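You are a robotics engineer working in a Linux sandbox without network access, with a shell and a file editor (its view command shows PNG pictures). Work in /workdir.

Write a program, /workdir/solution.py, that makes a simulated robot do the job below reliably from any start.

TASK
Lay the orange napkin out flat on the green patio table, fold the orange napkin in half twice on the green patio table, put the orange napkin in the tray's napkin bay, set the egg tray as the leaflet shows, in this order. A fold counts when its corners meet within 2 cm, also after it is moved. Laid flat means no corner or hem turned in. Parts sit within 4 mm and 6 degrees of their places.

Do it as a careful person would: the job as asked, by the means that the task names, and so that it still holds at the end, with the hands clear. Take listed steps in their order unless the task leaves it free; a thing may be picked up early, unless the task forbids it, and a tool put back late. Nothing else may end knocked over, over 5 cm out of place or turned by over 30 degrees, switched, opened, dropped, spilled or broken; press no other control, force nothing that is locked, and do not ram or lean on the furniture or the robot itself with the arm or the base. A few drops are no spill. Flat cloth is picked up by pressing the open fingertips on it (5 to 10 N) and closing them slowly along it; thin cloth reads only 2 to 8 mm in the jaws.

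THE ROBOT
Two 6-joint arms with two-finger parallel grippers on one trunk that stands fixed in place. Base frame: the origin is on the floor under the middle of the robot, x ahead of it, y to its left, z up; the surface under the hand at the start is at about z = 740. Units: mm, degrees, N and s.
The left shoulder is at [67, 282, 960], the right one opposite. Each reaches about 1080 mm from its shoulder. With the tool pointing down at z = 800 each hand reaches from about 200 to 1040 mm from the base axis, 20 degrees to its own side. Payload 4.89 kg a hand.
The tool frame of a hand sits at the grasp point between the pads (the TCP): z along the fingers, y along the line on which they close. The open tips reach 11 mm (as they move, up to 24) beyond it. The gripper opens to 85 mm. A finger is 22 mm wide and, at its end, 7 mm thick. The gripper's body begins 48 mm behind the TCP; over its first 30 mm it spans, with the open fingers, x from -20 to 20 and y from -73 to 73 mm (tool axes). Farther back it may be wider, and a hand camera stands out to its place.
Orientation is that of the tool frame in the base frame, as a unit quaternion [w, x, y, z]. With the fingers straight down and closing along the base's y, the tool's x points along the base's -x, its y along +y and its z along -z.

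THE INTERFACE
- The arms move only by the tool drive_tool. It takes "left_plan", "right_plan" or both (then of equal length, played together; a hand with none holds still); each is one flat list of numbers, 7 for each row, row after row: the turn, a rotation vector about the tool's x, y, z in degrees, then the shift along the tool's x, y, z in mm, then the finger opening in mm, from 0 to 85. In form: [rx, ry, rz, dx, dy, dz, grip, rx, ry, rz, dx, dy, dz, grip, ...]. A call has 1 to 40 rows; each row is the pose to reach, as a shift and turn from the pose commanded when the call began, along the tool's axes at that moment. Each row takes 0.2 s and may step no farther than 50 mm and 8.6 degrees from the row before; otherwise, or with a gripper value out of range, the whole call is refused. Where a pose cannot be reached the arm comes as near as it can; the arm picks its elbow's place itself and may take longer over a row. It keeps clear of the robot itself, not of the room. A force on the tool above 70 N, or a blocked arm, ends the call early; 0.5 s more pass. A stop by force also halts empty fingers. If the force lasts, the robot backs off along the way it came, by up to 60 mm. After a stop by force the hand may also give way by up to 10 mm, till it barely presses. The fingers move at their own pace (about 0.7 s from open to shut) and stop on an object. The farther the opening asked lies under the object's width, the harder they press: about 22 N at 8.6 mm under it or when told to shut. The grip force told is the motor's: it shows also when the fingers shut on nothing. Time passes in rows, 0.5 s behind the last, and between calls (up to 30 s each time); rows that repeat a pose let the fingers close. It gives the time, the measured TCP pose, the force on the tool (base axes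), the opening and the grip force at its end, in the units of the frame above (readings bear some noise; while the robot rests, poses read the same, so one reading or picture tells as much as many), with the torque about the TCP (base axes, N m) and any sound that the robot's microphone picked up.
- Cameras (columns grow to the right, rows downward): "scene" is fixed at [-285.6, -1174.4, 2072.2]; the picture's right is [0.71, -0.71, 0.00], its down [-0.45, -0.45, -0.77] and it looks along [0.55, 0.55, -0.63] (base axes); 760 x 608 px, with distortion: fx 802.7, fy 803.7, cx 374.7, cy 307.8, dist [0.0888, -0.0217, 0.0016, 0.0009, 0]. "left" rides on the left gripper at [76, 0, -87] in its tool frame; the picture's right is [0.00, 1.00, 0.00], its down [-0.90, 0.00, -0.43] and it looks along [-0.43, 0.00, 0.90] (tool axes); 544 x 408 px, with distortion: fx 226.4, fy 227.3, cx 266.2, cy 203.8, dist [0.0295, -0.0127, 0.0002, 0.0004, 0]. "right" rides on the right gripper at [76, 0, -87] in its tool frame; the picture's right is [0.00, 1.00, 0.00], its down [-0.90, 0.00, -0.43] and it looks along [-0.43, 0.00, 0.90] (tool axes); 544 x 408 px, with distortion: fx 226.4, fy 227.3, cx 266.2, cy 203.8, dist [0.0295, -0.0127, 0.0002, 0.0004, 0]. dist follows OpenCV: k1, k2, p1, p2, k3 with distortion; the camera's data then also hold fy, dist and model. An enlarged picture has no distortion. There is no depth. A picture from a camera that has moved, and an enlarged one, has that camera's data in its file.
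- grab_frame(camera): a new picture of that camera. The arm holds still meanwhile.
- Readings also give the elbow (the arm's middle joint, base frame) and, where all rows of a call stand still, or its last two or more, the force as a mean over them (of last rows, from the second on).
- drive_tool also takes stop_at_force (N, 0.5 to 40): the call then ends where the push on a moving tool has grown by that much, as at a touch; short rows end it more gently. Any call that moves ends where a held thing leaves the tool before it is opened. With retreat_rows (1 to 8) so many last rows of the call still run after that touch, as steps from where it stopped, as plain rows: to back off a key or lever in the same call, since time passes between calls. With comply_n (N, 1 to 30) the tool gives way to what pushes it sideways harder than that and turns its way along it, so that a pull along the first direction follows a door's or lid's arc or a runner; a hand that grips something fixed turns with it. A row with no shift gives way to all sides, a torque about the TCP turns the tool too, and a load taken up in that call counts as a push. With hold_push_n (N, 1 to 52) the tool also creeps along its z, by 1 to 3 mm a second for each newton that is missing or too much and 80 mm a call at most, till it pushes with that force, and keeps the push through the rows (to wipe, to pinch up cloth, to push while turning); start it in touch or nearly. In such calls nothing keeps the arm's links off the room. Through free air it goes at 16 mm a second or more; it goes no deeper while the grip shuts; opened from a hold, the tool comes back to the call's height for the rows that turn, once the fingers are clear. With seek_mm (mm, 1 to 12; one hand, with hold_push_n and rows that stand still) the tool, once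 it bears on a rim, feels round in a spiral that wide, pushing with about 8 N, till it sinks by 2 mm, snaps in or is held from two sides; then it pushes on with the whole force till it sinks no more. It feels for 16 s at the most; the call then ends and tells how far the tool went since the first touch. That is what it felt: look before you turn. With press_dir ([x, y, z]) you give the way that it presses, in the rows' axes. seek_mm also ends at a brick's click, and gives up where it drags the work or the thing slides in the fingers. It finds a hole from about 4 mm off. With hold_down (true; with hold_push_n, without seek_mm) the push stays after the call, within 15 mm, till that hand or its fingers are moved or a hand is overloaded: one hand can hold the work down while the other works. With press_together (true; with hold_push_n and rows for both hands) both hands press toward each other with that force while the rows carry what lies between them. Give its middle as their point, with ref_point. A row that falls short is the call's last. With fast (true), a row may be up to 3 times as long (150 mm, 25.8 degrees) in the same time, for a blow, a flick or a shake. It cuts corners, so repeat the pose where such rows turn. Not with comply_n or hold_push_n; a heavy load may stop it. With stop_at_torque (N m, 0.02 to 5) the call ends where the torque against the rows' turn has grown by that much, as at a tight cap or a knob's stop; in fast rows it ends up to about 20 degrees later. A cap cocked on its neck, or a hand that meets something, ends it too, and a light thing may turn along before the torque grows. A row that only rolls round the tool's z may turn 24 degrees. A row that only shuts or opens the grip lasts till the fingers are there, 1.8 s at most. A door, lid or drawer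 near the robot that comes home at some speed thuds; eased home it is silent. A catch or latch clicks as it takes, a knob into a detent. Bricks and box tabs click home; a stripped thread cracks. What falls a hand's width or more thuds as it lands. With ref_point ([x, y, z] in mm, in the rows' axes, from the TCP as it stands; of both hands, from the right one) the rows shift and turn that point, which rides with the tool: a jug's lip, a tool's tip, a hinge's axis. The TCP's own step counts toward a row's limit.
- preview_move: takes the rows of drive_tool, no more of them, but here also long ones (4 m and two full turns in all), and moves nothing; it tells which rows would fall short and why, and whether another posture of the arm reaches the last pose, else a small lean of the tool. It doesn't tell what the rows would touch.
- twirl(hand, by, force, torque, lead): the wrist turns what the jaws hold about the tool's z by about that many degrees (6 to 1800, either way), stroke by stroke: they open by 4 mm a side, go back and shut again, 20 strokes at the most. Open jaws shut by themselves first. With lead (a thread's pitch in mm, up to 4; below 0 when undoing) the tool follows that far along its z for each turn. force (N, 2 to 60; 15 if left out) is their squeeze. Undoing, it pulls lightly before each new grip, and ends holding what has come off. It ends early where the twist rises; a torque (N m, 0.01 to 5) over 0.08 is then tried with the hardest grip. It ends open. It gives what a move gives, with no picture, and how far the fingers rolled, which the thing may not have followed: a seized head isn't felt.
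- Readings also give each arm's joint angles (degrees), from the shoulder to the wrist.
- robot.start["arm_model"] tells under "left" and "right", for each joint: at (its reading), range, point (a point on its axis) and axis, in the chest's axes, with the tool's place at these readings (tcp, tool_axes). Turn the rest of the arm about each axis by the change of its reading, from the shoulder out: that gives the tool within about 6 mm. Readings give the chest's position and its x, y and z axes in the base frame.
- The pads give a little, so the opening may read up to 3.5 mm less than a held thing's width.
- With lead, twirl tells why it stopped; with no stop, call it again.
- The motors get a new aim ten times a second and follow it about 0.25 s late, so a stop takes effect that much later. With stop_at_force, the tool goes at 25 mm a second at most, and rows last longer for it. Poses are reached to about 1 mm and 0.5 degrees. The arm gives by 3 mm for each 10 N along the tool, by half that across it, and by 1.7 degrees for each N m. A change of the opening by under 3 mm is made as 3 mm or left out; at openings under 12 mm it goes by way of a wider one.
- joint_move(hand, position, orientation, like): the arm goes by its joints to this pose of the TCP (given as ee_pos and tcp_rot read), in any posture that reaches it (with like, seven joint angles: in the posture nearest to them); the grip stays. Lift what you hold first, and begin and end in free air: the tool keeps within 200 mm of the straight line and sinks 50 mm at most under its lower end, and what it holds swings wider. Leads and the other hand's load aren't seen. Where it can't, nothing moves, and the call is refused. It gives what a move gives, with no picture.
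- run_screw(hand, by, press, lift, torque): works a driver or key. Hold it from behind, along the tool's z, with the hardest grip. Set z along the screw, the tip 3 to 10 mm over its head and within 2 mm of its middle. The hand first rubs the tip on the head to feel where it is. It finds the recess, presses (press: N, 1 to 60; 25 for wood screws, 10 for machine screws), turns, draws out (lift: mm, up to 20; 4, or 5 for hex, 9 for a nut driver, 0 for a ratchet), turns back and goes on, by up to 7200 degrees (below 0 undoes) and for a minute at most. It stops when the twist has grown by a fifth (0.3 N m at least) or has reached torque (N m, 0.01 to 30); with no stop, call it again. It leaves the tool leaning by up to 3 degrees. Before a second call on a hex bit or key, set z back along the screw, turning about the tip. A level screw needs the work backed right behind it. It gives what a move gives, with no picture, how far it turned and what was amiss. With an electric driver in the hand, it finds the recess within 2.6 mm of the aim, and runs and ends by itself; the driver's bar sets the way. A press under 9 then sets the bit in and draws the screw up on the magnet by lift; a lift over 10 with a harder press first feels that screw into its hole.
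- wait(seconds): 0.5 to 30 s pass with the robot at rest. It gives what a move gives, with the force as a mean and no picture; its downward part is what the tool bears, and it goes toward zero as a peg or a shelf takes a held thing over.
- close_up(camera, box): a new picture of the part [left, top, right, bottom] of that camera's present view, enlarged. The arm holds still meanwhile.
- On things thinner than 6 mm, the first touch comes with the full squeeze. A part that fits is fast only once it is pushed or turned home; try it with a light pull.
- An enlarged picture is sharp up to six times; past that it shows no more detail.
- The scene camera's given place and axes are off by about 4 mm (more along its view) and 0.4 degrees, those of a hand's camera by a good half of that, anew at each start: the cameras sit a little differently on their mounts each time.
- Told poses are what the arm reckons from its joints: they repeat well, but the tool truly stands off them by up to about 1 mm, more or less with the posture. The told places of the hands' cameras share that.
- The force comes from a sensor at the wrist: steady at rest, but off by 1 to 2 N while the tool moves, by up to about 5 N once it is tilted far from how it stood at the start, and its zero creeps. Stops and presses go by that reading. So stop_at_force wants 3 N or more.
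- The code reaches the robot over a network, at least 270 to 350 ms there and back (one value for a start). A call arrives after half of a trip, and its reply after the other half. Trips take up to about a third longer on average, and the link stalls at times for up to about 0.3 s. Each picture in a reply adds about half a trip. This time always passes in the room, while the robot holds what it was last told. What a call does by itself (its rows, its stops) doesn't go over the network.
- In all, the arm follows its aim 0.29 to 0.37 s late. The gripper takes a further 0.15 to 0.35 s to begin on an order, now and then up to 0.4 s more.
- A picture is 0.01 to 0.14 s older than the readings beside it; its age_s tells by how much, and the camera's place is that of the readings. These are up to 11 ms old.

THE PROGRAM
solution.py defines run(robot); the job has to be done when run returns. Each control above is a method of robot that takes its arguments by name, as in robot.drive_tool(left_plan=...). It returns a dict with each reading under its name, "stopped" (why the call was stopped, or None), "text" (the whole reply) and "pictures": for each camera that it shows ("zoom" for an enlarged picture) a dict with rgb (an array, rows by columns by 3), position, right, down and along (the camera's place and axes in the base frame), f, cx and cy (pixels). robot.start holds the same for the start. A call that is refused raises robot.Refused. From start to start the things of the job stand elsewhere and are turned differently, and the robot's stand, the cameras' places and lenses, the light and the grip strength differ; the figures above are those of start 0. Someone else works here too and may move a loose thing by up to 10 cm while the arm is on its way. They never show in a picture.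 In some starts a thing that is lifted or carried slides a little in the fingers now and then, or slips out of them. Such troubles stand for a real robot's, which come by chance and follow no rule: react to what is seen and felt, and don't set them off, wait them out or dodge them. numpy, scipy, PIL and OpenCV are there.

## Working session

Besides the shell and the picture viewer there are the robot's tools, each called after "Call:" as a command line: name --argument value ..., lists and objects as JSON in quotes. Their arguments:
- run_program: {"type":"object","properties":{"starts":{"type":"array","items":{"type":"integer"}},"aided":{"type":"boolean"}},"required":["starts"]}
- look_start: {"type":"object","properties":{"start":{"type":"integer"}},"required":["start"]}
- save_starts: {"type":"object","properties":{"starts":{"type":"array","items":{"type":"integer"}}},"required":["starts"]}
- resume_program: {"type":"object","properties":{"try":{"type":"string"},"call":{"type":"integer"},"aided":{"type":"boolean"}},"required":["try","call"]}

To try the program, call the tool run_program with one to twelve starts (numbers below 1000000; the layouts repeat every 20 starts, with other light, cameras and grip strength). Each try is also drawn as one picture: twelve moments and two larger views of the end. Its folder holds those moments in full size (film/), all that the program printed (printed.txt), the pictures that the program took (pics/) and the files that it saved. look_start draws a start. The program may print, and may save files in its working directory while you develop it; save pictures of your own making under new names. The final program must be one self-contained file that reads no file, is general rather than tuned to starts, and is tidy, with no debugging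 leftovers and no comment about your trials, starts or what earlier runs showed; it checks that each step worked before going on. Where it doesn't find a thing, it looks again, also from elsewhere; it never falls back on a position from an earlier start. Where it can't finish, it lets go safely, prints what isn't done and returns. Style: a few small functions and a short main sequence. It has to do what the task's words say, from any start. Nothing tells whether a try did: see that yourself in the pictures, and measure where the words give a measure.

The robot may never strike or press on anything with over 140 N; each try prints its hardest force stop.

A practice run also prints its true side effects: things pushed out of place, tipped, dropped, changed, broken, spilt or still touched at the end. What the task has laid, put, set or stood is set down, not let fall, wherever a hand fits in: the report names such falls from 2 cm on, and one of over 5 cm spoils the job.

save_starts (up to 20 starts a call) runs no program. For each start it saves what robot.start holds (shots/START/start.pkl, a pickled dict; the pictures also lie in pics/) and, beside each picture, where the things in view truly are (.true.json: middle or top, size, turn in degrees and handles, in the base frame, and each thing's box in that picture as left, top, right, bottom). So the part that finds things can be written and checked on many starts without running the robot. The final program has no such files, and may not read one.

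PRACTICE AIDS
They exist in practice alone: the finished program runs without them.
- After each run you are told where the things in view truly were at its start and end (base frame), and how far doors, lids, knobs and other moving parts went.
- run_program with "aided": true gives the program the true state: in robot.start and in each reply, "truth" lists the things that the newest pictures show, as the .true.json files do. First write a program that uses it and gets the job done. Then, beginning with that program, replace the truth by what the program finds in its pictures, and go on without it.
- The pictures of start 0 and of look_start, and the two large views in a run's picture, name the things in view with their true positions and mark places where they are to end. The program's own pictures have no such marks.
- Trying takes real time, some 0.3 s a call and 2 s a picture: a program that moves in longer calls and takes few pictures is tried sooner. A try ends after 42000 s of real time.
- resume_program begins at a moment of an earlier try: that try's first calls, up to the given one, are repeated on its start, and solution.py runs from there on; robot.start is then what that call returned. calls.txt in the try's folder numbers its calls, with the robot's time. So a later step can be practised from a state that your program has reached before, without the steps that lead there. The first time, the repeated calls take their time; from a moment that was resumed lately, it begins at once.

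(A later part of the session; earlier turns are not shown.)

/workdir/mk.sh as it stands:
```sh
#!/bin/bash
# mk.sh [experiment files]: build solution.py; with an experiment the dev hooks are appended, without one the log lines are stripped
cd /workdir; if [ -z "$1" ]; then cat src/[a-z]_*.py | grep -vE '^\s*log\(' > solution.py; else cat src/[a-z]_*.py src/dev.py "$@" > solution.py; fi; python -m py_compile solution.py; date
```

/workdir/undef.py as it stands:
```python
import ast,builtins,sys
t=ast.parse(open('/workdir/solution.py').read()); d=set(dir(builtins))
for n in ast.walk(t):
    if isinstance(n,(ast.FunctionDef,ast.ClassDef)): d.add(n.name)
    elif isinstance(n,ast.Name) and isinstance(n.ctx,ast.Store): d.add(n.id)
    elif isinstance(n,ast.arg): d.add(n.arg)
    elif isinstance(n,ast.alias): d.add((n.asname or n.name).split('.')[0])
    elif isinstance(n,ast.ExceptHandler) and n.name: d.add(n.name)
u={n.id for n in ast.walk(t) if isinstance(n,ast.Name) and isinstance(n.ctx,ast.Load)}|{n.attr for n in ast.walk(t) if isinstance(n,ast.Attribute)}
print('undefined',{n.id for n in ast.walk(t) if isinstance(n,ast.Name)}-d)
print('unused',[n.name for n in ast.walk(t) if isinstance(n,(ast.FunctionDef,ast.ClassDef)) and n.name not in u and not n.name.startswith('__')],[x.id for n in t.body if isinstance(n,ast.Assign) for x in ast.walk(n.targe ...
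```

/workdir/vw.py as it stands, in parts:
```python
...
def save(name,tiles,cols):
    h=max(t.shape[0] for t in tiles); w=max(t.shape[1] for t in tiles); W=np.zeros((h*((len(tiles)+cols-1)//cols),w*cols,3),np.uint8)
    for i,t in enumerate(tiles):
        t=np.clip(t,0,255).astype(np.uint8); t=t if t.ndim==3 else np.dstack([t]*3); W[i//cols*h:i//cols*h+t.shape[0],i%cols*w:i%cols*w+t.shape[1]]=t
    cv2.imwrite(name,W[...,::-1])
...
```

```bash
cd /workdir && cat src/c_cloth.py
```

```text
# ---------------------------------------------------------------- seeing and holding the napkin

NAPKIN = 315.0
HALF = NAPKIN / 2
CHECK = NAPKIN / 8
INSET = 16.0
SIGNS = tuple(itertools.product((-1, 1), repeat=2))
PATIENCE = 4500.0  # seconds after which the napkin is not begun anew
# Flat, after each fold and in the bay: the outline's size, the corners with a hem on top, how blunt these may be,
# how far inside them the hem may end, and how much more uneven the creased sides may be.
STAGES = (((318, 318), SIGNS, 11, (-15, 15), 0),
          ((162, 321), SIGNS[2:], 12, (-15, 14), 2),
          ((162, 162), SIGNS[2:3], 14, (-12, 14), 5),
          ((160, 160), SIGNS[:1], 14, (-12, 14), 8))


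def cloth_in(plan, site):
    """Where a map shows the napkin. Its paler hem counts only where it can't be the tray's wood or the floor."""
    orange = morph((plan.red > 0.55) & (plan.red - plan.blue > 0.85) & plan.seen, cv2.MORPH_OPEN, 5)
    hem = (plan.red - plan.blue > 0.42) & morph(orange, cv2.MORPH_DILATE, 25) & ~site.tray.covers(plan.xy, 6) & (plan.xy[..., 0] > site.front + 4)
    return morph(morph(orange | hem, cv2.MORPH_CLOSE, 11), cv2.MORPH_ERODE, 3) & plan.seen


def napkin_in(plan, site):
    """The napkin on a map, or None."""
    outlines = plan.blobs(cloth_in(plan, site), 6000)
    if not outlines:
        return None
    outline = max(outlines, key=area)
    return Sheet(plan, outline if cv2.contourArea(outline.astype(np.float32), True) > 0 else outline[::-1])


def aligned(plan, front):
    """The map, shifted so that it shows the table's front edge where that was felt."""
    rows = np.abs(plan.xy[:, 0, 0] - front) < 14
    green = plan.table[rows].sum(1) - plan.table[rows][0].sum()
    if green[-1] > 100:
        shift = front - plan.xy[rows, 0, 0][-1] - 0.5 + np.clip(green / green[-1], 0, 1).sum()
        plan.low[0] += shift
        plan.xy[..., 0] += shift
    return plan


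def see_napkin(arms, site):
    """The napkin from above. The right hand looks while the left one holds the napkin."""
    low, high = np.array([site.front - 60, site.lane - 260]), np.array([site.front + 450, site.lane + 220])
    busy = arms.holds(LEFT)
    for hand, height, wider in ((RIGHT, 520, 0), (RIGHT, 600, 150)) if busy else ((LEFT, 520, 0), (RIGHT, 560, 150), (LEFT, 600, 300)):
        pose = look_pose(arms, hand, at((low + high) / 2 - [40 * busy, 70 * busy], TABLE_Z), height)
        arms.move({hand: pose}) if busy else arms.bring(hand, pose)
        view = arms.picture(hand, box_points(low - wider, high + wider))
        sheet = napkin_in(aligned(Map(view, low - [35, 70 + wider], high + [70, 110 + wider]), site.front), site)
        if sheet:
            return sheet
    raise Unfinished("the napkin is not to be seen")


def turning(points):
    edges = np.roll(points, -1, 0) - points
    angles = np.degrees(np.arctan2(edges[:, 1], edges[:, 0]))
    return wrapped(angles - np.roll(angles, 1))


class Corner:
    """A corner of an outline: its point, and the directions and lengths of the edges that leave it."""

    def __init__(self, points, i):
        self.point = points[i]
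        ends = [points[i - 1], points[(i + 1) % len(points)]]
        self.edges = [unit(end - self.point) for end in ends]
        self.lengths = [dist(end, self.point) for end in ends]
        self.angle = 180 - turning(points)[i]
        self.out = unit(self.normal(0) + self.normal(1))
        self.square = math.exp(-((self.angle - 90) / 18) ** 2) * min(1, min(self.lengths) / 60)

    def normal(self, k):
        """The outward normal of edge k."""
        return across(self.edges[k]) * (-1 if k else 1)

    def on_edge(self, k, distance):
        return self.point + distance * self.edges[k], self.normal(k)


def corners_of(outline):
    """The outline's outward corners, without those at which it hardly bends."""
    points = cv2.approxPolyDP(outline.astype(np.float32), 4.0, True)[:, 0].astype(float)
    while len(points) > 4 and np.abs(turning(points)).min() < 20:
        points = np.delete(points, np.abs(turning(points)).argmin(), 0)
    return [corner for corner in (Corner(points, i) for i in range(len(points))) if corner.angle < 165]


class Sheet:
    """The napkin's anticlockwise outline on a map, taken as a rectangle with axes, sizes and corners, keyed by their signs."""

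    def __init__(self, plan, outline):
        ahead = direction((box_of(outline)[3] + 45) % 90 - 45)
        self.plan, self.outline, self.axes = plan, outline, np.array([ahead, across(ahead)])
        local = outline @ self.axes.T
        low, high = local.min(0), local.max(0)
        self.size, self.middle, self.area = high - low, (low + high) / 2 @ self.axes, area(outline)
        hull = cv2.convexHull(outline.astype(np.float32))
        self.dent, self.dent_at = max((cv2.pointPolygonTest(hull, tuple(point), True), tuple(point)) for point in outline[::4])
        self.corners, self.blunt, self.gap = {}, {}, 0.0
        for signs in SIGNS:
            gaps = np.linalg.norm(local - np.where(np.array(signs) > 0, high, low), axis=1)
            corner = (local[gaps < gaps.min() + 35] * signs).max(0) * signs
            self.corners[signs] = corner @ self.axes
            self.gap = max(self.gap, gaps.min())
            self.blunt[signs] = np.linalg.norm(local - corner, axis=1).min()
        log('   sheet', rnd(self.size), 'area', round(self.area / NAPKIN ** 2, 3), 'gap', round(self.gap), 'blunt', rnd([*self.blunt.values()]), 'turn', round(heading(ahead)), [rnd(c) for c in self.corners.values()])

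    def measures(self, size, within):
        """Whether it is a whole rectangle of this size."""
        off = max(*np.abs(self.size - size), self.gap / 2, 0.75 * max(self.blunt.values()))
        return off < within and self.area > np.prod(np.array(size) - 0.7 * within)

    def checks(self, signs, corner=None):
        """How far inside a corner the top layer ends along each axis, going by its checks, and how regular these are."""
        steps = np.arange(20.0, 99.0)
        xy = (self.corners[signs] if corner is None else corner) - np.stack(np.meshgrid(steps, steps, indexing="ij"), -1) * signs @ self.axes
        red = cv2.remap(self.plan.red, ((xy - self.plan.low) / self.plan.cell)[..., ::-1].astype(np.float32), None, cv2.INTER_LINEAR)
        pale = np.clip(np.median(red) - red, 0, 0.3)
        pale = (pale - pale.mean()) / max(pale.std(), 1e-3)
        waves = [max(((lines * np.exp(2j * np.pi * (steps[:, None] - slant * steps) / CHECK)).mean()
                      for slant in np.linspace(-0.2, 0.2, 21)), key=abs) for lines in (pale, pale.T)]
        return np.angle(waves) / (2 * np.pi) * CHECK, np.abs(waves).min()

    def side(self, sign):
        """The near and the far end of the top layer's left or right side, as they would lie if they were quite flat."""
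        far = self.corners[1, sign] - self.checks((1, sign))[0] * (1, sign) @ self.axes
        near = far - NAPKIN * self.axes[0]
        return near - self.checks((-1, sign), near)[0] * (-1, sign) @ self.axes, far

    def neat(self, stage, slack=0):
        """Whether it lies as it should at a stage: smooth, with nothing turned in and the top layer's corners on the others."""
        size, tops, bluntest, (least, most), uneven = STAGES[stage]
        checks = {signs: self.checks(signs) for signs in self.corners}
        short = (np.array([checks[signs][0] for signs in tops]) - least) % CHECK + least
        log('   neat', stage, 'dent', round(self.dent), 'short', rnd(short), 'sc', rnd([100 * c[1] for c in checks.values()]))
        blunt = max(gap - uneven * (signs not in tops) for signs, gap in self.blunt.items())
        faults = (np.abs(self.size - size).max() - 8 - uneven / 3, (self.size - short.min(0) - size).max() - 13 - uneven / 3,
                  self.dent - 10 - uneven, blunt - bluntest, short.max() - most, -short.min() - 10)
        return max(faults) < slack and min(regular for _, regular in checks.values()) > 0.26

    def spot(self, signs, axis, inset=INSET):
        """A point near a corner, on the edge that faces along an axis, and that edge's outward normal."""
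        return self.corners[signs] - inset * signs[1 - axis] * self.axes[1 - axis], signs[axis] * self.axes[axis]

    def tip(self, signs):
        """A corner's tip and the direction in which it points."""
        out = unit(np.array(signs) @ self.axes)
        return self.corners[signs] - 5 * out, out


def pinning(grip, bite, drop, width, height):
    """The pose with the inner fingertip a bite inside the grip's edge, and the outer one lower than it by the drop."""
    point, normal, yaw = grip
    slope = drop / (max(width, 8) + 7)
    tip = at(point - (bite - width / 2) * normal, TABLE_Z + height + abs(slope) * (width / 2 + 7))
    return by_tip(tip, leaning(yaw, -math.degrees(slope) * normal), width, width)


def touch_down(arms, hands, pose):
    """Lower the hands through pose(hand, height) till each touches. Gives the heights."""
    if len(hands) > 1:
        arms.move({h: pose(h, 8) for h in hands}, step=5, stop_at_force=5)
    for hand in hands:
        arms.go(hand, *pose(hand, -6), step=4, stop_at_force=3.5)
    return {h: arms.position(h)[2] - pose(h, 0)[0][2] for h in hands}


def pinch(arms, grips, bite=28):
    """For {hand: (point on the edge, outward normal, yaw)}: pin the cloth with one fingertip and draw the other up to it."""
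    def pose(hand, height, width=bite + 8):
        return pinning(grips[hand], bite, 0.0, width, height)
    idle = {h: park_pose(h) for h in HANDS if not arms.holds(h)}
    arms.move(*({**idle, **{h: pose(h, height) for h in grips}} for height in (130, 36)))
    floor = touch_down(arms, grips, pose)
    if max(floor.values()) > 16:
        return False
    widths = [*np.linspace(bite + 8, 0, 9)[1:], 0]
    arms.play({h: [pose(h, floor[h], w) for w in widths] for h in grips}, hold_push_n=7)
    arms.move({h: (arms.position(h) + 1.5 * UP, None, None) for h in grips}, rest=2)
    return all(map(arms.holds, grips))


def stroke(arms, spots, span=54):
    """For {hand: (point on the edge, outward normal)}: pin the cloth with one fingertip and sweep the other out to that edge.
    What is turned up lies down, and no layer is dragged along."""
    def pose(hand, height, width=14):
        return pinning((*spots[hand], closing_yaw(spots[hand][1], -75 * SIDE[hand])), span, -1.0, width, height)
    arms.move({**{h: park_pose(h) for h in HANDS}, **{h: pose(h, 130) for h in spots}}, {h: pose(h, 30) for h in spots})
    floor = touch_down(arms, spots, pose)
    widths = [14, 14, *range(14, span - 3, 4), span - 3, span - 3]
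    arms.play({h: [pose(h, floor[h], w) for w in widths] for h in spots}, hold_push_n=6)
    arms.move({h: (arms.position(h) + 130 * UP, None, None) for h in spots})


def let_go(arms, site):
    """Free the hands. What still hangs from them is first laid down on the table."""
    def release(hands):
        if hands:
            low = {h: (at(arms.position(h), min(arms.position(h)[2], TABLE_Z + 80)) if arms.holds(h) else None, None, None) for h in hands}
            high = {h: (at(arms.position(h), max(arms.position(h)[2], LOOK_Z)), None, None) for h in hands}
            arms.move(low, {h: (None, None, 40) for h in hands}, high, step=30)
            arms.move({h: park_pose(h) for h in hands})
    hanging = [h for h in HANDS if arms.holds(h) and arms.position(h)[2] > TABLE_Z + 170]
    release([h for h in HANDS if h not in hanging and arms.grip[h] < 50])
    if hanging:
        arms.move(*({h: (np.array([site.front + x, site.lane + 130 * SIDE[h] * (len(hanging) - 1), z]), None, None) for h in hanging}
                    for x, z in ((110, 1130), (130, 1000), (270, TABLE_Z + 50))), step=30)
    release(hanging)


# ---------------------------------------------------------------- laying the napkin flat

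def take_corner(arms, site, outline, hint, missed):
    """With the left hand, pinch the tip of the napkin that looks most like one of its own corners. Notes a miss."""
    def handy(corner):
        free = not site.tray.covers(corner.point, 30) or np.abs(site.tray.axes @ (corner.point - site.tray.bay)).max() < BAY_HALF - 15
        return free and spare_reach(LEFT, at(corner.point, 880)) > 5 and corner.point[0] > site.front + 5

    def merit(corner):
        near = 0 if hint is None else 1.5 * math.exp(-dist(corner.point, hint) / 30)
        tried = sum(dist(corner.point, point) < 25 for point in missed)
        return corner.square + near - 0.6 * tried + (180 - corner.angle + dist(corner.point, outline.mean(0))) / 300
    corner = max(filter(handy, corners_of(outline)), key=merit, default=None)
    point, out = (corner.point, corner.out) if corner else (outline.mean(0) + [0, 14], direction(90))
    taken = pinch(arms, {LEFT: (point, out, closing_yaw(out, 0))}, 28 + min(12 * len(missed), 24))
    missed.append(point)
    return taken


def tail_of(outline):
    """The outline's corner farthest to the right. Where its tip is curled, the corner that its flanks would form."""
    corner = min(corners_of(outline), key=lambda c: c.point[1])
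    tip = outline[outline[:, 1] < outline[:, 1].min() + 8].mean(0)
    ring = np.roll(outline, -np.linalg.norm(outline - tip, axis=1).argmin(), 0)
    (a, b), (c, d) = ([side[np.argmax(np.linalg.norm(side - ring[0], axis=1) > r)] for r in (40, 85)] for side in (ring[::-1], ring))
    onward = np.linalg.lstsq(np.array([a - b, d - c]).T, c - a, rcond=None)[0][0]
    return corner if corner.angle < 120 else Corner(np.array([b, a + np.clip(onward, 0, 1.2) * (a - b), d]), 1)


def lay_tail(arms, site, yaw, short=False):
    """Hang the napkin from the left hand and draw it out to the left, so that its farthest corner trails. Gives that corner."""
    def pose(out, height, lean):
        return {LEFT: by_tip(np.array([site.front + 125, site.lane + out, TABLE_Z + height]), tool(yaw, lean, -90))}
    lift = 250 if site.tray.covers(arms.position(LEFT)[:2]) and arms.position(LEFT)[2] < LOOK_Z else 60
    arms.move({LEFT: (arms.position(LEFT) + lift * UP, None, None), RIGHT: park_pose(RIGHT)}, pose(20, 400, 35), pose(-20, 500, 50), step=35)
    arms.move(pose(-170, 500, 55), step=25, rest=4)
    path = ((-150, 330, 55), (0, 170, 45), (140, 60, 35)) if short else ((-150, 460, 55), (110, 290, 45), (330, 120, 35))
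    arms.move(*(pose(*stop) for stop in path), step=25)
    return tail_of(see_napkin(arms, site).outline) if arms.holds(LEFT) else None


def lay_across(arms, site, rotations, span, beyond):
    """Hang the napkin between both hands, draw it taut and drag it over the table's front edge to so far beyond its spot."""
    def poses(x, z, width):
        points = {h: np.array([x, site.lane + SIDE[h] * width / 2, z]) for h in HANDS}
        rise = next(r for r in range(0, 400, 10) if all(spare_reach(h, points[h] + r * UP, rotations[h]) < CRAMPED - 40 for h in HANDS))
        return {h: (points[h] + rise * UP, rotations[h], None) for h in HANDS}
    front, end = site.front, site.spread[0] + beyond
    arms.move({h: (arms.position(h) + 60 * UP, None, None) for h in HANDS}, poses(front + 110, 1090, span - 25), step=35)
    if not all(map(arms.holds, HANDS)):
        return False
    taut = arms.move(poses(front + 110, 1090, span + 14), step=4, stop_at_force=3)
    span = dist(arms.position(LEFT), arms.position(RIGHT)) - (6 if taut else 10)
    path = ((front - 45, 1085), (front - 45, 960), (front + 20, 840), (front + 90, 815), (end - 60, 800), (end, TABLE_Z + 32))
    return all(map(arms.holds, HANDS)) and not arms.move(*(poses(x, z, span) for x, z in path), step=28) and all(map(arms.holds, HANDS))


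def slide_off(arms, hands):
    """Open the hands that hold the far hem low over the table and draw them on, so that the hem falls flat."""
    path = ((0, 0, 0), (30, 0, 6), (36, 25 if len(hands) == 1 else 0, 100))
    arms.move(*({h: (arms.position(h) + shift, None, 30) for h in hands} for shift in path), step=30)


def spread_from_corner(arms, site):
    """With one corner in the left hand, find its neighbour and lay the napkin out by the two. Gives a corner that it saw."""
    for yaw in (0, -125):
        tail = lay_tail(arms, site, yaw)
        if tail is None:
            return None
        log('   tail', rnd(tail.point), round(tail.angle), rnd(tail.lengths), round(dist(tail.point, arms.position(LEFT))))
        length = dist(tail.point, arms.position(LEFT))
        if length < 260:
            tail = lay_tail(arms, site, yaw, short=True)
            return tail and tail.point
        if abs(tail.angle - 90) < 30 or length < 310:
            break
    if abs(tail.angle - 90) > 30 or length < 335:
        return tail.point
    far = int(tail.edges[1][0] > tail.edges[0][0])
    point, normal = tail.on_edge(far, min(75, tail.lengths[far] - 5))
    helper = closing_yaw(normal, 0)
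    if not pinch(arms, {RIGHT: (point, normal, helper)}):
        return tail.point
    if not lay_across(arms, site, {LEFT: tool(yaw, 30, -90), RIGHT: tool(helper, 20, 90)}, 350, 90):
        return None
    slide_off(arms, [RIGHT])
    corner = min(corners_of(see_napkin(arms, site).outline), key=lambda c: c.point[0])
    log('   neighbour', rnd(corner.point), round(corner.angle), rnd(corner.lengths), round(dist(corner.point, arms.position(LEFT))))
    point, normal = corner.on_edge(int(corner.edges[1][1] > corner.edges[0][1]), INSET)
    if not pinch(arms, {RIGHT: (point, normal, closing_yaw(normal, 45))}):
        return corner.point
    if lay_across(arms, site, {LEFT: tool(-90 if yaw else 90, 30, -90), RIGHT: tool(90)}, 272, 130):
        slide_off(arms, HANDS)
    return None


def near_hem(sheet):
    """The left and the right end of the napkin's near hem if that shows whole, or None."""
    if sheet.measures((NAPKIN - 10, NAPKIN), 32):
        return [sheet.corners[-1, side] + max(0, 1.4 * sheet.blunt[-1, side] - INSET) * sheet.axes[0] for side in (1, -1)]
    near = sorted(corners_of(sheet.outline), key=lambda c: c.point[0])[:2]
    if abs(dist(near[0].point, near[1].point) - NAPKIN) < 14 and min(c.square for c in near) > 0.6:
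        return sorted((c.point for c in near), key=lambda point: -point[1])
    return None


def spread_by_hem(arms, site, left, right):
    """Lay the napkin out by the ends of its near hem. That turns it over, and what was tucked under comes on top."""
    along = unit(left - right)
    grips = {h: (end - SIDE[h] * INSET * along, across(along), closing_yaw(across(along), -90 * SIDE[h]))
             for h, end in ((LEFT, left), (RIGHT, right))}
    if pinch(arms, grips) and lay_across(arms, site, {h: tool(-90 * SIDE[h]) for h in HANDS}, 282, 130):
        slide_off(arms, HANDS)


def smooth(arms, site, sheet):
    """Stroke turned-in side hems and the far hem outward, then what is still blunt or curled. Gives the sheet as it then lies."""
    (ahead, left), lack = sheet.axes, NAPKIN + 3 - sheet.size[1]
    for inset in (NAPKIN - 35, HALF, 20) if lack > 11 else ():
        stroke(arms, {h: (sheet.spot((-1, SIDE[h]), 1, inset)[0] + lack * SIDE[h] * left, SIDE[h] * left) for h in HANDS}, 80)
    stroke(arms, {h: (sheet.spot((-1, SIDE[h]), 0, 13)[0] + NAPKIN * ahead, ahead) for h in HANDS})
    sheet = see_napkin(arms, site)
    spots = [(*sheet.tip(signs), gap) for signs, gap in sheet.blunt.items() if gap > 8]
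    if sheet.dent > 7:
        outward = max((*sheet.axes, *-sheet.axes), key=lambda axis: axis @ (sheet.dent_at - sheet.middle))
        spots.append((sheet.dent_at + (sheet.dent + 3) * outward, outward, sheet.dent))
    for point, normal, gap in spots:
        stroke(arms, {LEFT if point[1] > site.lane else RIGHT: (point, normal)}, int(np.clip(2 * gap + 28, 60, 86)))
    return see_napkin(arms, site) if spots else sheet


def unfold(arms, site, sheet, signs):
    """Pinch up the top layer alone near its corner and spread the napkin from there. Gives a corner that it saw."""
    point, out = sheet.tip(signs)
    inside = 12 + np.clip(sheet.checks(signs)[0].max(), 0, 15)
    return spread_from_corner(arms, site) if pinch(arms, {LEFT: (point - inside * out, out, closing_yaw(out, 0))}) else None


def flatten(arms, site, hint=None):
    """Lay the napkin out flat in its lane, beginning at a corner near the hint. Gives the sheet."""
    missed, turned, smoothed = [], 0, 0
    while arms.reading["time"] < PATIENCE:
        let_go(arms, site)
        sheet = see_napkin(arms, site)
        if sheet.measures((NAPKIN - 10, NAPKIN), 28) and dist(sheet.middle, site.spread) < 32:
            sheet, smoothed = smooth(arms, site, sheet), smoothed + 1
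            if sheet.neat(0, smoothed // 2):
                return sheet
        hem = near_hem(sheet)
        turned = turned + 1 if hem and turned < 3 else 0
        if turned:
            spread_by_hem(arms, site, *hem)
        elif take_corner(arms, site, sheet.outline, hint, missed):
            hint = spread_from_corner(arms, site)
            if arms.holds(LEFT) or arms.grip[LEFT]:
                missed.clear()
    raise Unfinished("the napkin does not lie flat")
```

```bash
cd /workdir && cat src/d_fold.py
```

```text
# ---------------------------------------------------------------- folding the napkin

SLACKS = (0, 0, 0.5, 1, 2, 3, 5, 8)  # by how much each attempt may miss a neat fold
OVERHANG = 17.0  # a hem that is slid farther out over the table's edge droops too much
MARGIN = 1.5  # how far before that edge the fingertips close
ROLL = (0, 4)  # how far each fold's upper half creeps on as it is let go
SLANT = 35.0


def slide(arms, spots, pivot, turn, place):
    """Press on the napkin at {hand: (point, yaw)} and slide a pivot of it to a place while turning it."""
    def pose(hand, height, share=0.0):
        point, yaw = spots[hand]
        radius = dist(point, pivot) * direction(heading(point - pivot) + share * turn)
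        return by_tip(at(pivot + share * (place - pivot) + radius, TABLE_Z + height), tool(yaw + share * turn), 56, 56)
    arms.move(*({h: pose(h, height) if h in spots else park_pose(h) for h in HANDS} for height in (130, 30)))
    floor = touch_down(arms, spots, pose)
    shares = np.linspace(0, 1, min(37, 2 + int(max(abs(turn) / 3.5, dist(place, pivot) / 8))))
    arms.play({h: [pose(h, floor[h], share) for share in (0, 0, *shares, 1)] for h in spots}, hold_push_n=5)
    arms.move({h: (arms.position(h) + 100 * UP, None, None) for h in spots})


def slide_out(arms, site, sheet, turn, skew=0.0):
    """Turn the sheet by so much from square and slide it till it stands out over the table's edge. Gives it as it then lies."""
    (ahead, left), (long, wide), middle, radius = sheet.axes, sheet.size > 1.5 * HALF, sheet.middle, HALF
    if long:
        ends = np.array([sheet.side(sign)[0] for sign in (1, -1)])
        ahead = across(unit(ends[1] - ends[0])) if wide else ahead
        middle = middle + (ends.mean(0) + HALF * ahead - middle) @ ahead * ahead
        spots = {h: (middle + (106 * (SIDE[h] * left - ahead) if wide else 102 * SIDE[h] * ahead - 10 * left), 0) for h in HANDS}
    elif wide:
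        spots = {h: (middle + 10 * ahead + 110 * SIDE[h] * left, 90) for h in HANDS}
    else:
        spots, radius = {LEFT: (middle, -turn / 2)}, 97
    place = np.array([site.front - OVERHANG + radius - skew / 2 * long, site.lane - np.clip(site.lane, -15, 55)])
    slide(arms, spots, middle, turn - heading(ahead), place)
    return see_napkin(arms, site)


def take_overhang(arms, grips, overhang):
    """For {hand: (point, rotation)}: bring the lower finger up under the cloth that stands over the table's edge, and close.
    A hem that is wedged crosswise is drawn straight. Gives by how far each hand drew back for that."""
    def pose(hand, back, height, opening):
        point, rotation = grips[hand]
        width, closing, along = rotation.apply(np.eye(3))
        tip = at(point - [back + 11 * abs(width[0]), 0], TABLE_Z + height) - drawn[hand] * along
        return by_tip(tip + opening / 2 * np.sign(closing[2]) * closing, rotation, opening, opening)
    drawn, path = dict.fromkeys(grips, 0), ((-20, 120), (overhang + 20, 16), (overhang - 12, -30), (0, overhang - 40), (0, -8), (4, 2))
    arms.move(*({h: pose(h, *stop, OPEN) if h in grips else park_pose(h) for h in HANDS} for stop in path[:3]))
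    arms.move(*({h: pose(h, *stop, OPEN) for h in grips} for stop in path[3:]), step=10)
    narrow = {h: [pose(h, *path[-1], opening) for opening in (*np.linspace(OPEN, 14, 7)[1:], 14, 14)] for h in grips}
    arms.play({h: rows + [(*rows[-1][:2], 0)] * 5 for h, rows in narrow.items()})
    for hand in [*grips] * 2:
        if arms.width(hand) > 5.8:
            drawn[hand] += 4
            position, rotation, _ = pose(hand, *path[-1], 14)
            arms.play({hand: [(arms.position(hand), rotation, 15)] * 3 + [(position, rotation, 15)] * 3 + [(position, rotation, 0)] * 5})
    return drawn


def slip_off(arms, hands):
    """Open the leaning hands without lowering their lower fingers, and draw them up and off the cloth along their pads."""
    def path(hand):
        closing = arms.rotation(hand).apply([0, 1, 0])
        opened = arms.position(hand) + 10 * np.sign(closing[2]) * closing
        return [opened] * 4 + [opened + 34 * unit(UP - closing[2] * closing) + height * UP for height in (-5, 35, 85)]
    paths = {h: path(h) for h in hands}
    arms.move({h: (paths[h][0], None, 32) for h in hands}, rest=3)
    arms.move(*({h: (paths[h][k], None, None) for h in hands} for k in range(3, 7)), step=20)


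class Fold:
    """The bringing of a sheet's near edge, which stands out over the table's edge, onto its far edge."""

    def __init__(self, site, sheet, second, skew):
        self.second, self.starts, self.ends, self.off = second, {}, {}, 0.0
        self.swerve = np.clip(sheet.middle[1] / (15 if second else 5), -12, 14)
        for hand in HANDS:
            near, far = (end - 28 * SIDE[hand] * sheet.axes[1] for end in sheet.side(SIDE[hand]))
            bite = site.front - MARGIN - near[0]
            self.off = max(self.off, abs(bite - skew / 2 + MARGIN - OVERHANG))
            self.starts[hand], self.ends[hand] = near + bite * sheet.axes[0], far + (skew - bite - ROLL[second]) * sheet.axes[0]
            log('   fold', hand, rnd(near), rnd(far), round(bite))

    def rotation(self, hand, lean):
        """The pads stay parallel to the hem. On the short edge the wrists part, and the cameras face outward."""
        splay, yaw = (15, -90) if self.second else (0, 90)
        return Rotation.from_euler("xy", [self.swerve - splay * SIDE[hand], -lean], degrees=True) * tool(yaw * SIDE[hand])

    def pose(self, hand, degrees, lean):
        """A hand's pose so far along the arc, its fingers swinging round with the cloth till they lean back by so much."""
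        start, end, (cos, sin) = self.starts[hand], self.ends[hand], direction(degrees)
        height = 8 + (9 + 2 * self.second) * degrees / 180 + 0.22 * dist(start, end) * (1 - abs(cos) + sin)
        tip = at((start + end) / 2 + cos * (start - end) / 2, TABLE_Z + height)
        return by_tip(tip, self.rotation(hand, np.interp(degrees, (30, 150), (SLANT, -lean))))

    def make(self, arms):
        """Swing the edge over, unless a hand has missed it or holds a single hem doubled."""
        drawn = take_overhang(arms, {h: (self.starts[h], self.rotation(h, SLANT)) for h in HANDS}, OVERHANG)
        if all(arms.holds(h) and (self.second or arms.width(h) < 2.65) for h in HANDS):
            self.ends = {h: self.ends[h] + [drawn[h], 0] for h in HANDS}
            lean = next((lean for lean in (42, 34, 26, 20) if min(spare_reach(h, *self.pose(h, 180, lean)[:2]) for h in HANDS) > 45), 14)
            arms.move(*({h: self.pose(h, degrees, lean) for h in HANDS} for degrees in range(15, 181, 15)), step=20)
        slip_off(arms, HANDS)


def try_fold(arms, site, sheet, second):
    """Make a fold, again if the sheet is left as it lay. Gives the sheet as it then lies."""
    skew = np.clip(sheet.checks((1, 1))[0][1] - sheet.checks((1, -1))[0][1], -10, 10) * second
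    sheet = slide_out(arms, site, sheet, -90 * second, skew)
    for tolerance in (4.5, 5, 6, 7):
        if not sheet.measures((NAPKIN, HALF if second else NAPKIN), 30):
            break
        fold = Fold(site, sheet, second, skew)
        if fold.off < tolerance:
            fold.make(arms)
            let_go(arms, site)
            sheet = see_napkin(arms, site)
        else:
            sheet = slide_out(arms, site, sheet, 0, skew)
    return sheet


def carry_to_bay(arms, site, sheet):
    """Take all layers at the overhanging open corner, lift the napkin and lay it down in the bay, its closed corner first."""
    def pose(end, course, ahead, height):
        return {LEFT: by_tip(at(end + ahead * direction(course), height), tool(course - 90, SLANT, course))}
    corner = min(sheet.corners.values(), key=lambda point: point[0])
    course = heading(sheet.middle - corner)
    start = corner + (site.front - MARGIN - corner[0]) * direction(course)
    take_overhang(arms, {LEFT: (start, tool(course - 90, SLANT, course))}, 30)
    if arms.holds(LEFT):
        lift = [pose(start, course, ahead, TABLE_Z + height) for ahead, height in ((10, 50), (50, 130), (120, 250))]
        course = heading(site.tray.axes.sum(0))
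        end = site.tray.bay - (dist(start, sheet.middle) - 5) * direction(course)
        lay = ((140, 200), (100, 150), (52, 90), (20, 45), (0, 17))
        if not arms.move(*lift, pose(end, course, 140, TRAY_FLOOR_Z + 245), step=25, rest=3):
            arms.move(*(pose(end, course, ahead, TRAY_FLOOR_Z + height) for ahead, height in lay), step=16)
    slip_off(arms, [LEFT])


def see_bay(arms, site):
    """The sheet as it shows from above the bay, or from above its lane if it isn't there. Notes anew where the tray is."""
    low, high = site.tray.bay - 250, site.tray.bay + 150
    arms.bring(LEFT, look_pose(arms, LEFT, at(site.tray.bay - [25, 0], TRAY_FLOOR_Z), 420))
    view = arms.picture(LEFT, box_points(low, high))
    site.tray = tray_in(view) or site.tray
    sheet = napkin_in(Map(view, low, high, TRAY_FLOOR_Z + 2), site)
    return sheet if sheet and (sheet.outline > low + 4).all() else see_napkin(arms, site)


def in_bay(site, sheet):
    return np.abs((sheet.outline - site.tray.bay) @ site.tray.axes.T).max() < BAY_HALF + 3


def try_bay(arms, site, sheet):
    """Put the folded napkin into the bay, again if it is left as it lay. Gives the sheet as it then lies."""
    sheet = slide_out(arms, site, sheet, -135)
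    for _ in range(3):
        carry_to_bay(arms, site, sheet)
        let_go(arms, site)
        sheet = see_bay(arms, site)
        if sheet.outline[:, 0].min() > site.front - 25 or not sheet.measures((HALF, HALF), 16):
            break
    return sheet


def stow_napkin(arms, site):
    """Lay the napkin flat, fold it twice and put it into the bay. Where a step turns out badly, unfold it and begin anew."""
    hint = None
    for slack in SLACKS:
        sheet, stage = try_fold(arms, site, flatten(arms, site, hint), False), 1
        if sheet.neat(1, slack):
            sheet, stage = try_fold(arms, site, sheet, True), 2
        if stage == 2 and sheet.neat(2, slack):
            sheet, stage = try_bay(arms, site, sheet), 3
        if stage == 3 and sheet.neat(3, slack + 2) and in_bay(site, sheet):
            return
        hint = unfold(arms, site, sheet, STAGES[stage][1][0]) if slack < SLACKS[-1] and sheet.area < 0.6 * NAPKIN ** 2 else None
    raise Unfinished("the napkin is not folded and in its bay")
```

```bash
cd /workdir && for s in 16 23 34; do echo == $s; grep -n " lean " runs/046_start$s/log.txt | cut -c1-160 | tail -6; done; cat pm.py | head -20; python - <<'EOF'
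from PIL import Image
ims=[Image.open(f'/workdir/runs/046_start{s}/film.png') for s in (16,23,34)]
print([i.size for i in ims])
EOF
```

```text
== 16
300:   lean 90 [1.1, 0.7, -1.3, -1.0] 0.9666666666666667
303:   lean 0 [1.9, 0.3, -1.0, -0.3] 0.8333333333333334
314:   lean 90 [-1.0, 0.9, -1.0, 0.5] 0.9
317:   lean 0 [-0.1, 0.4, -0.3, -0.9] 0.8444444444444444
354:   lean 90 [-0.5, 0.8, -0.7, 0.3] 0.9555555555555556
357:   lean 0 [0.4, 0.4, -0.2, -0.0] 0.8555555555555555
== 23
328:   lean 90 [1.1, -0.6, 1.1, -3.7] 0.9777777777777777
331:   lean 0 [1.1, 0.5, 1.2, -0.5] 0.9222222222222223
342:   lean 90 [-0.2, -0.5, 1.7, 2.0] 0.9333333333333333
345:   lean 0 [-0.4, 0.4, 2.4, -0.4] 0.8444444444444444
382:   lean 90 [-1.0, -0.6, 2.3, -1.1] 0.9777777777777777
385:   lean 0 [-1.2, 0.6, 2.4, 0.5] 0.8333333333333334
== 34
336:   lean 90 [1.4, 0.5, -1.8, -1.2] 0.9444444444444444
339:   lean 0 [2.1, -0.4, -2.2, 1.6] 0.8444444444444444
350:   lean 90 [0.1, 0.0, -1.2, 0.5] 0.8666666666666667
353:   lean 0 [0.5, -0.6, -0.9, 0.7] 0.8555555555555555
390:   lean 90 [-0.4, 0.5, -1.2, -0.4] 0.9888888888888889
393:   lean 0 [-0.2, -0.2, -1.0, 0.7] 0.8555555555555555
#!/usr/bin/env python
"""pm.py OUT cols width RUNDIR:from:to[:step] ...: montage of a run's own pictures (by picture number)"""
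import sys,glob,cv2,numpy as np,os
out,cols,w=sys.argv[1],int(sys.argv[2]),int(sys.argv[3]); T=[]
for a in sys.argv[4:]:
    p=a.split(':'); fs=sorted(glob.glob(f'/workdir/runs/{p[0]}/pics/*.png'),key=lambda f:int(os.path.basename(f).split('_')[0]))
    lo=int(p[1]); hi=int(p[2]) if len(p)>2 else lo
    fs=(fs[lo:hi or None] if len(p)>2 else [fs[lo]]) if lo<0 else [f for f in fs if lo<=int(os.path.basename(f).split('_')[0])<=hi]
    for f in fs:
        im=cv2.imread(f); s=min(w/im.shape[1],0.8*w/im.shape[0]); im=cv2.resize(im,None,fx=s,fy=s,interpolation=cv2.INTER_AREA)
        t=np.zeros((int(0.8*w)+1,w+1,3),np.uint8); t[:im.shape[0],:im.shape[1]]=im
        cv2.putText(t,p[0].split('start')[1]+':'+os.path.basename(f).split('_')[0],(2,14),0,0.5,(255,255,255),1); T.append(t)
T+= [T[0]*0]*(-len(T)%cols)
if os.path.exists(out): os.remove(out)
cv2.imwrite(out,np.vstack([np.hstack(T[i:i+cols]) for i in range(0,len(T),cols)]))
[(1280, 1000), (1280, 1000), (1280, 1000)]
```

```bash
cd /workdir && python - <<'EOF'
from PIL import Image
out=Image.new('RGB',(1280,3*330))
for i,s in enumerate((16,23,34)):
    im=Image.open(f'/workdir/runs/046_start{s}/film.png').crop((0,480,1280,1000)).resize((812,330))
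    out.paste(im,(0,330*i))
out.crop((0,0,812,990)).save('v/a.png')
EOF
```

```text
(no output)
```

View /workdir/v/a.png

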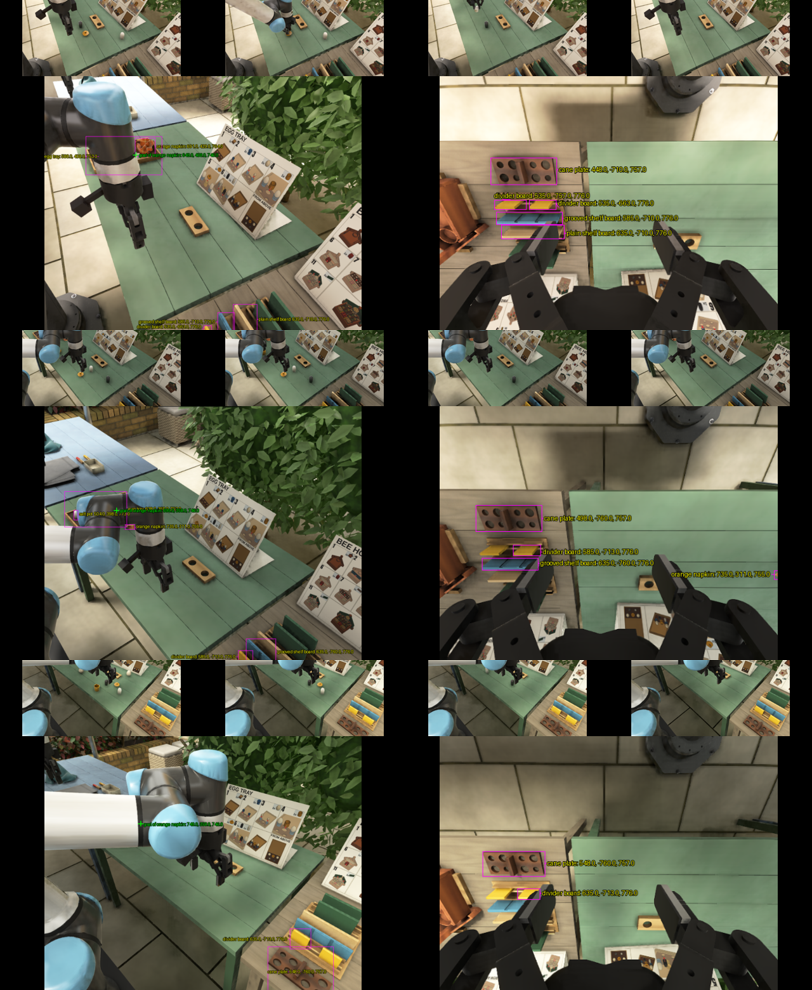

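```bash
cd /workdir && ./mk.sh && python undef.py && grep -c "" solution.py && grep -n "log(\|rnd(" solution.py; cp solution.py sol_047.py
```

```text
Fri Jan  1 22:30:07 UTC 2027
undefined set()
unused [] []
1445
218:    red, green, blue = np.moveaxis(np.log(cv2.GaussianBlur(rgb.astype(np.float32), (0, 0), 0.7) + 4), -1, 0)
```

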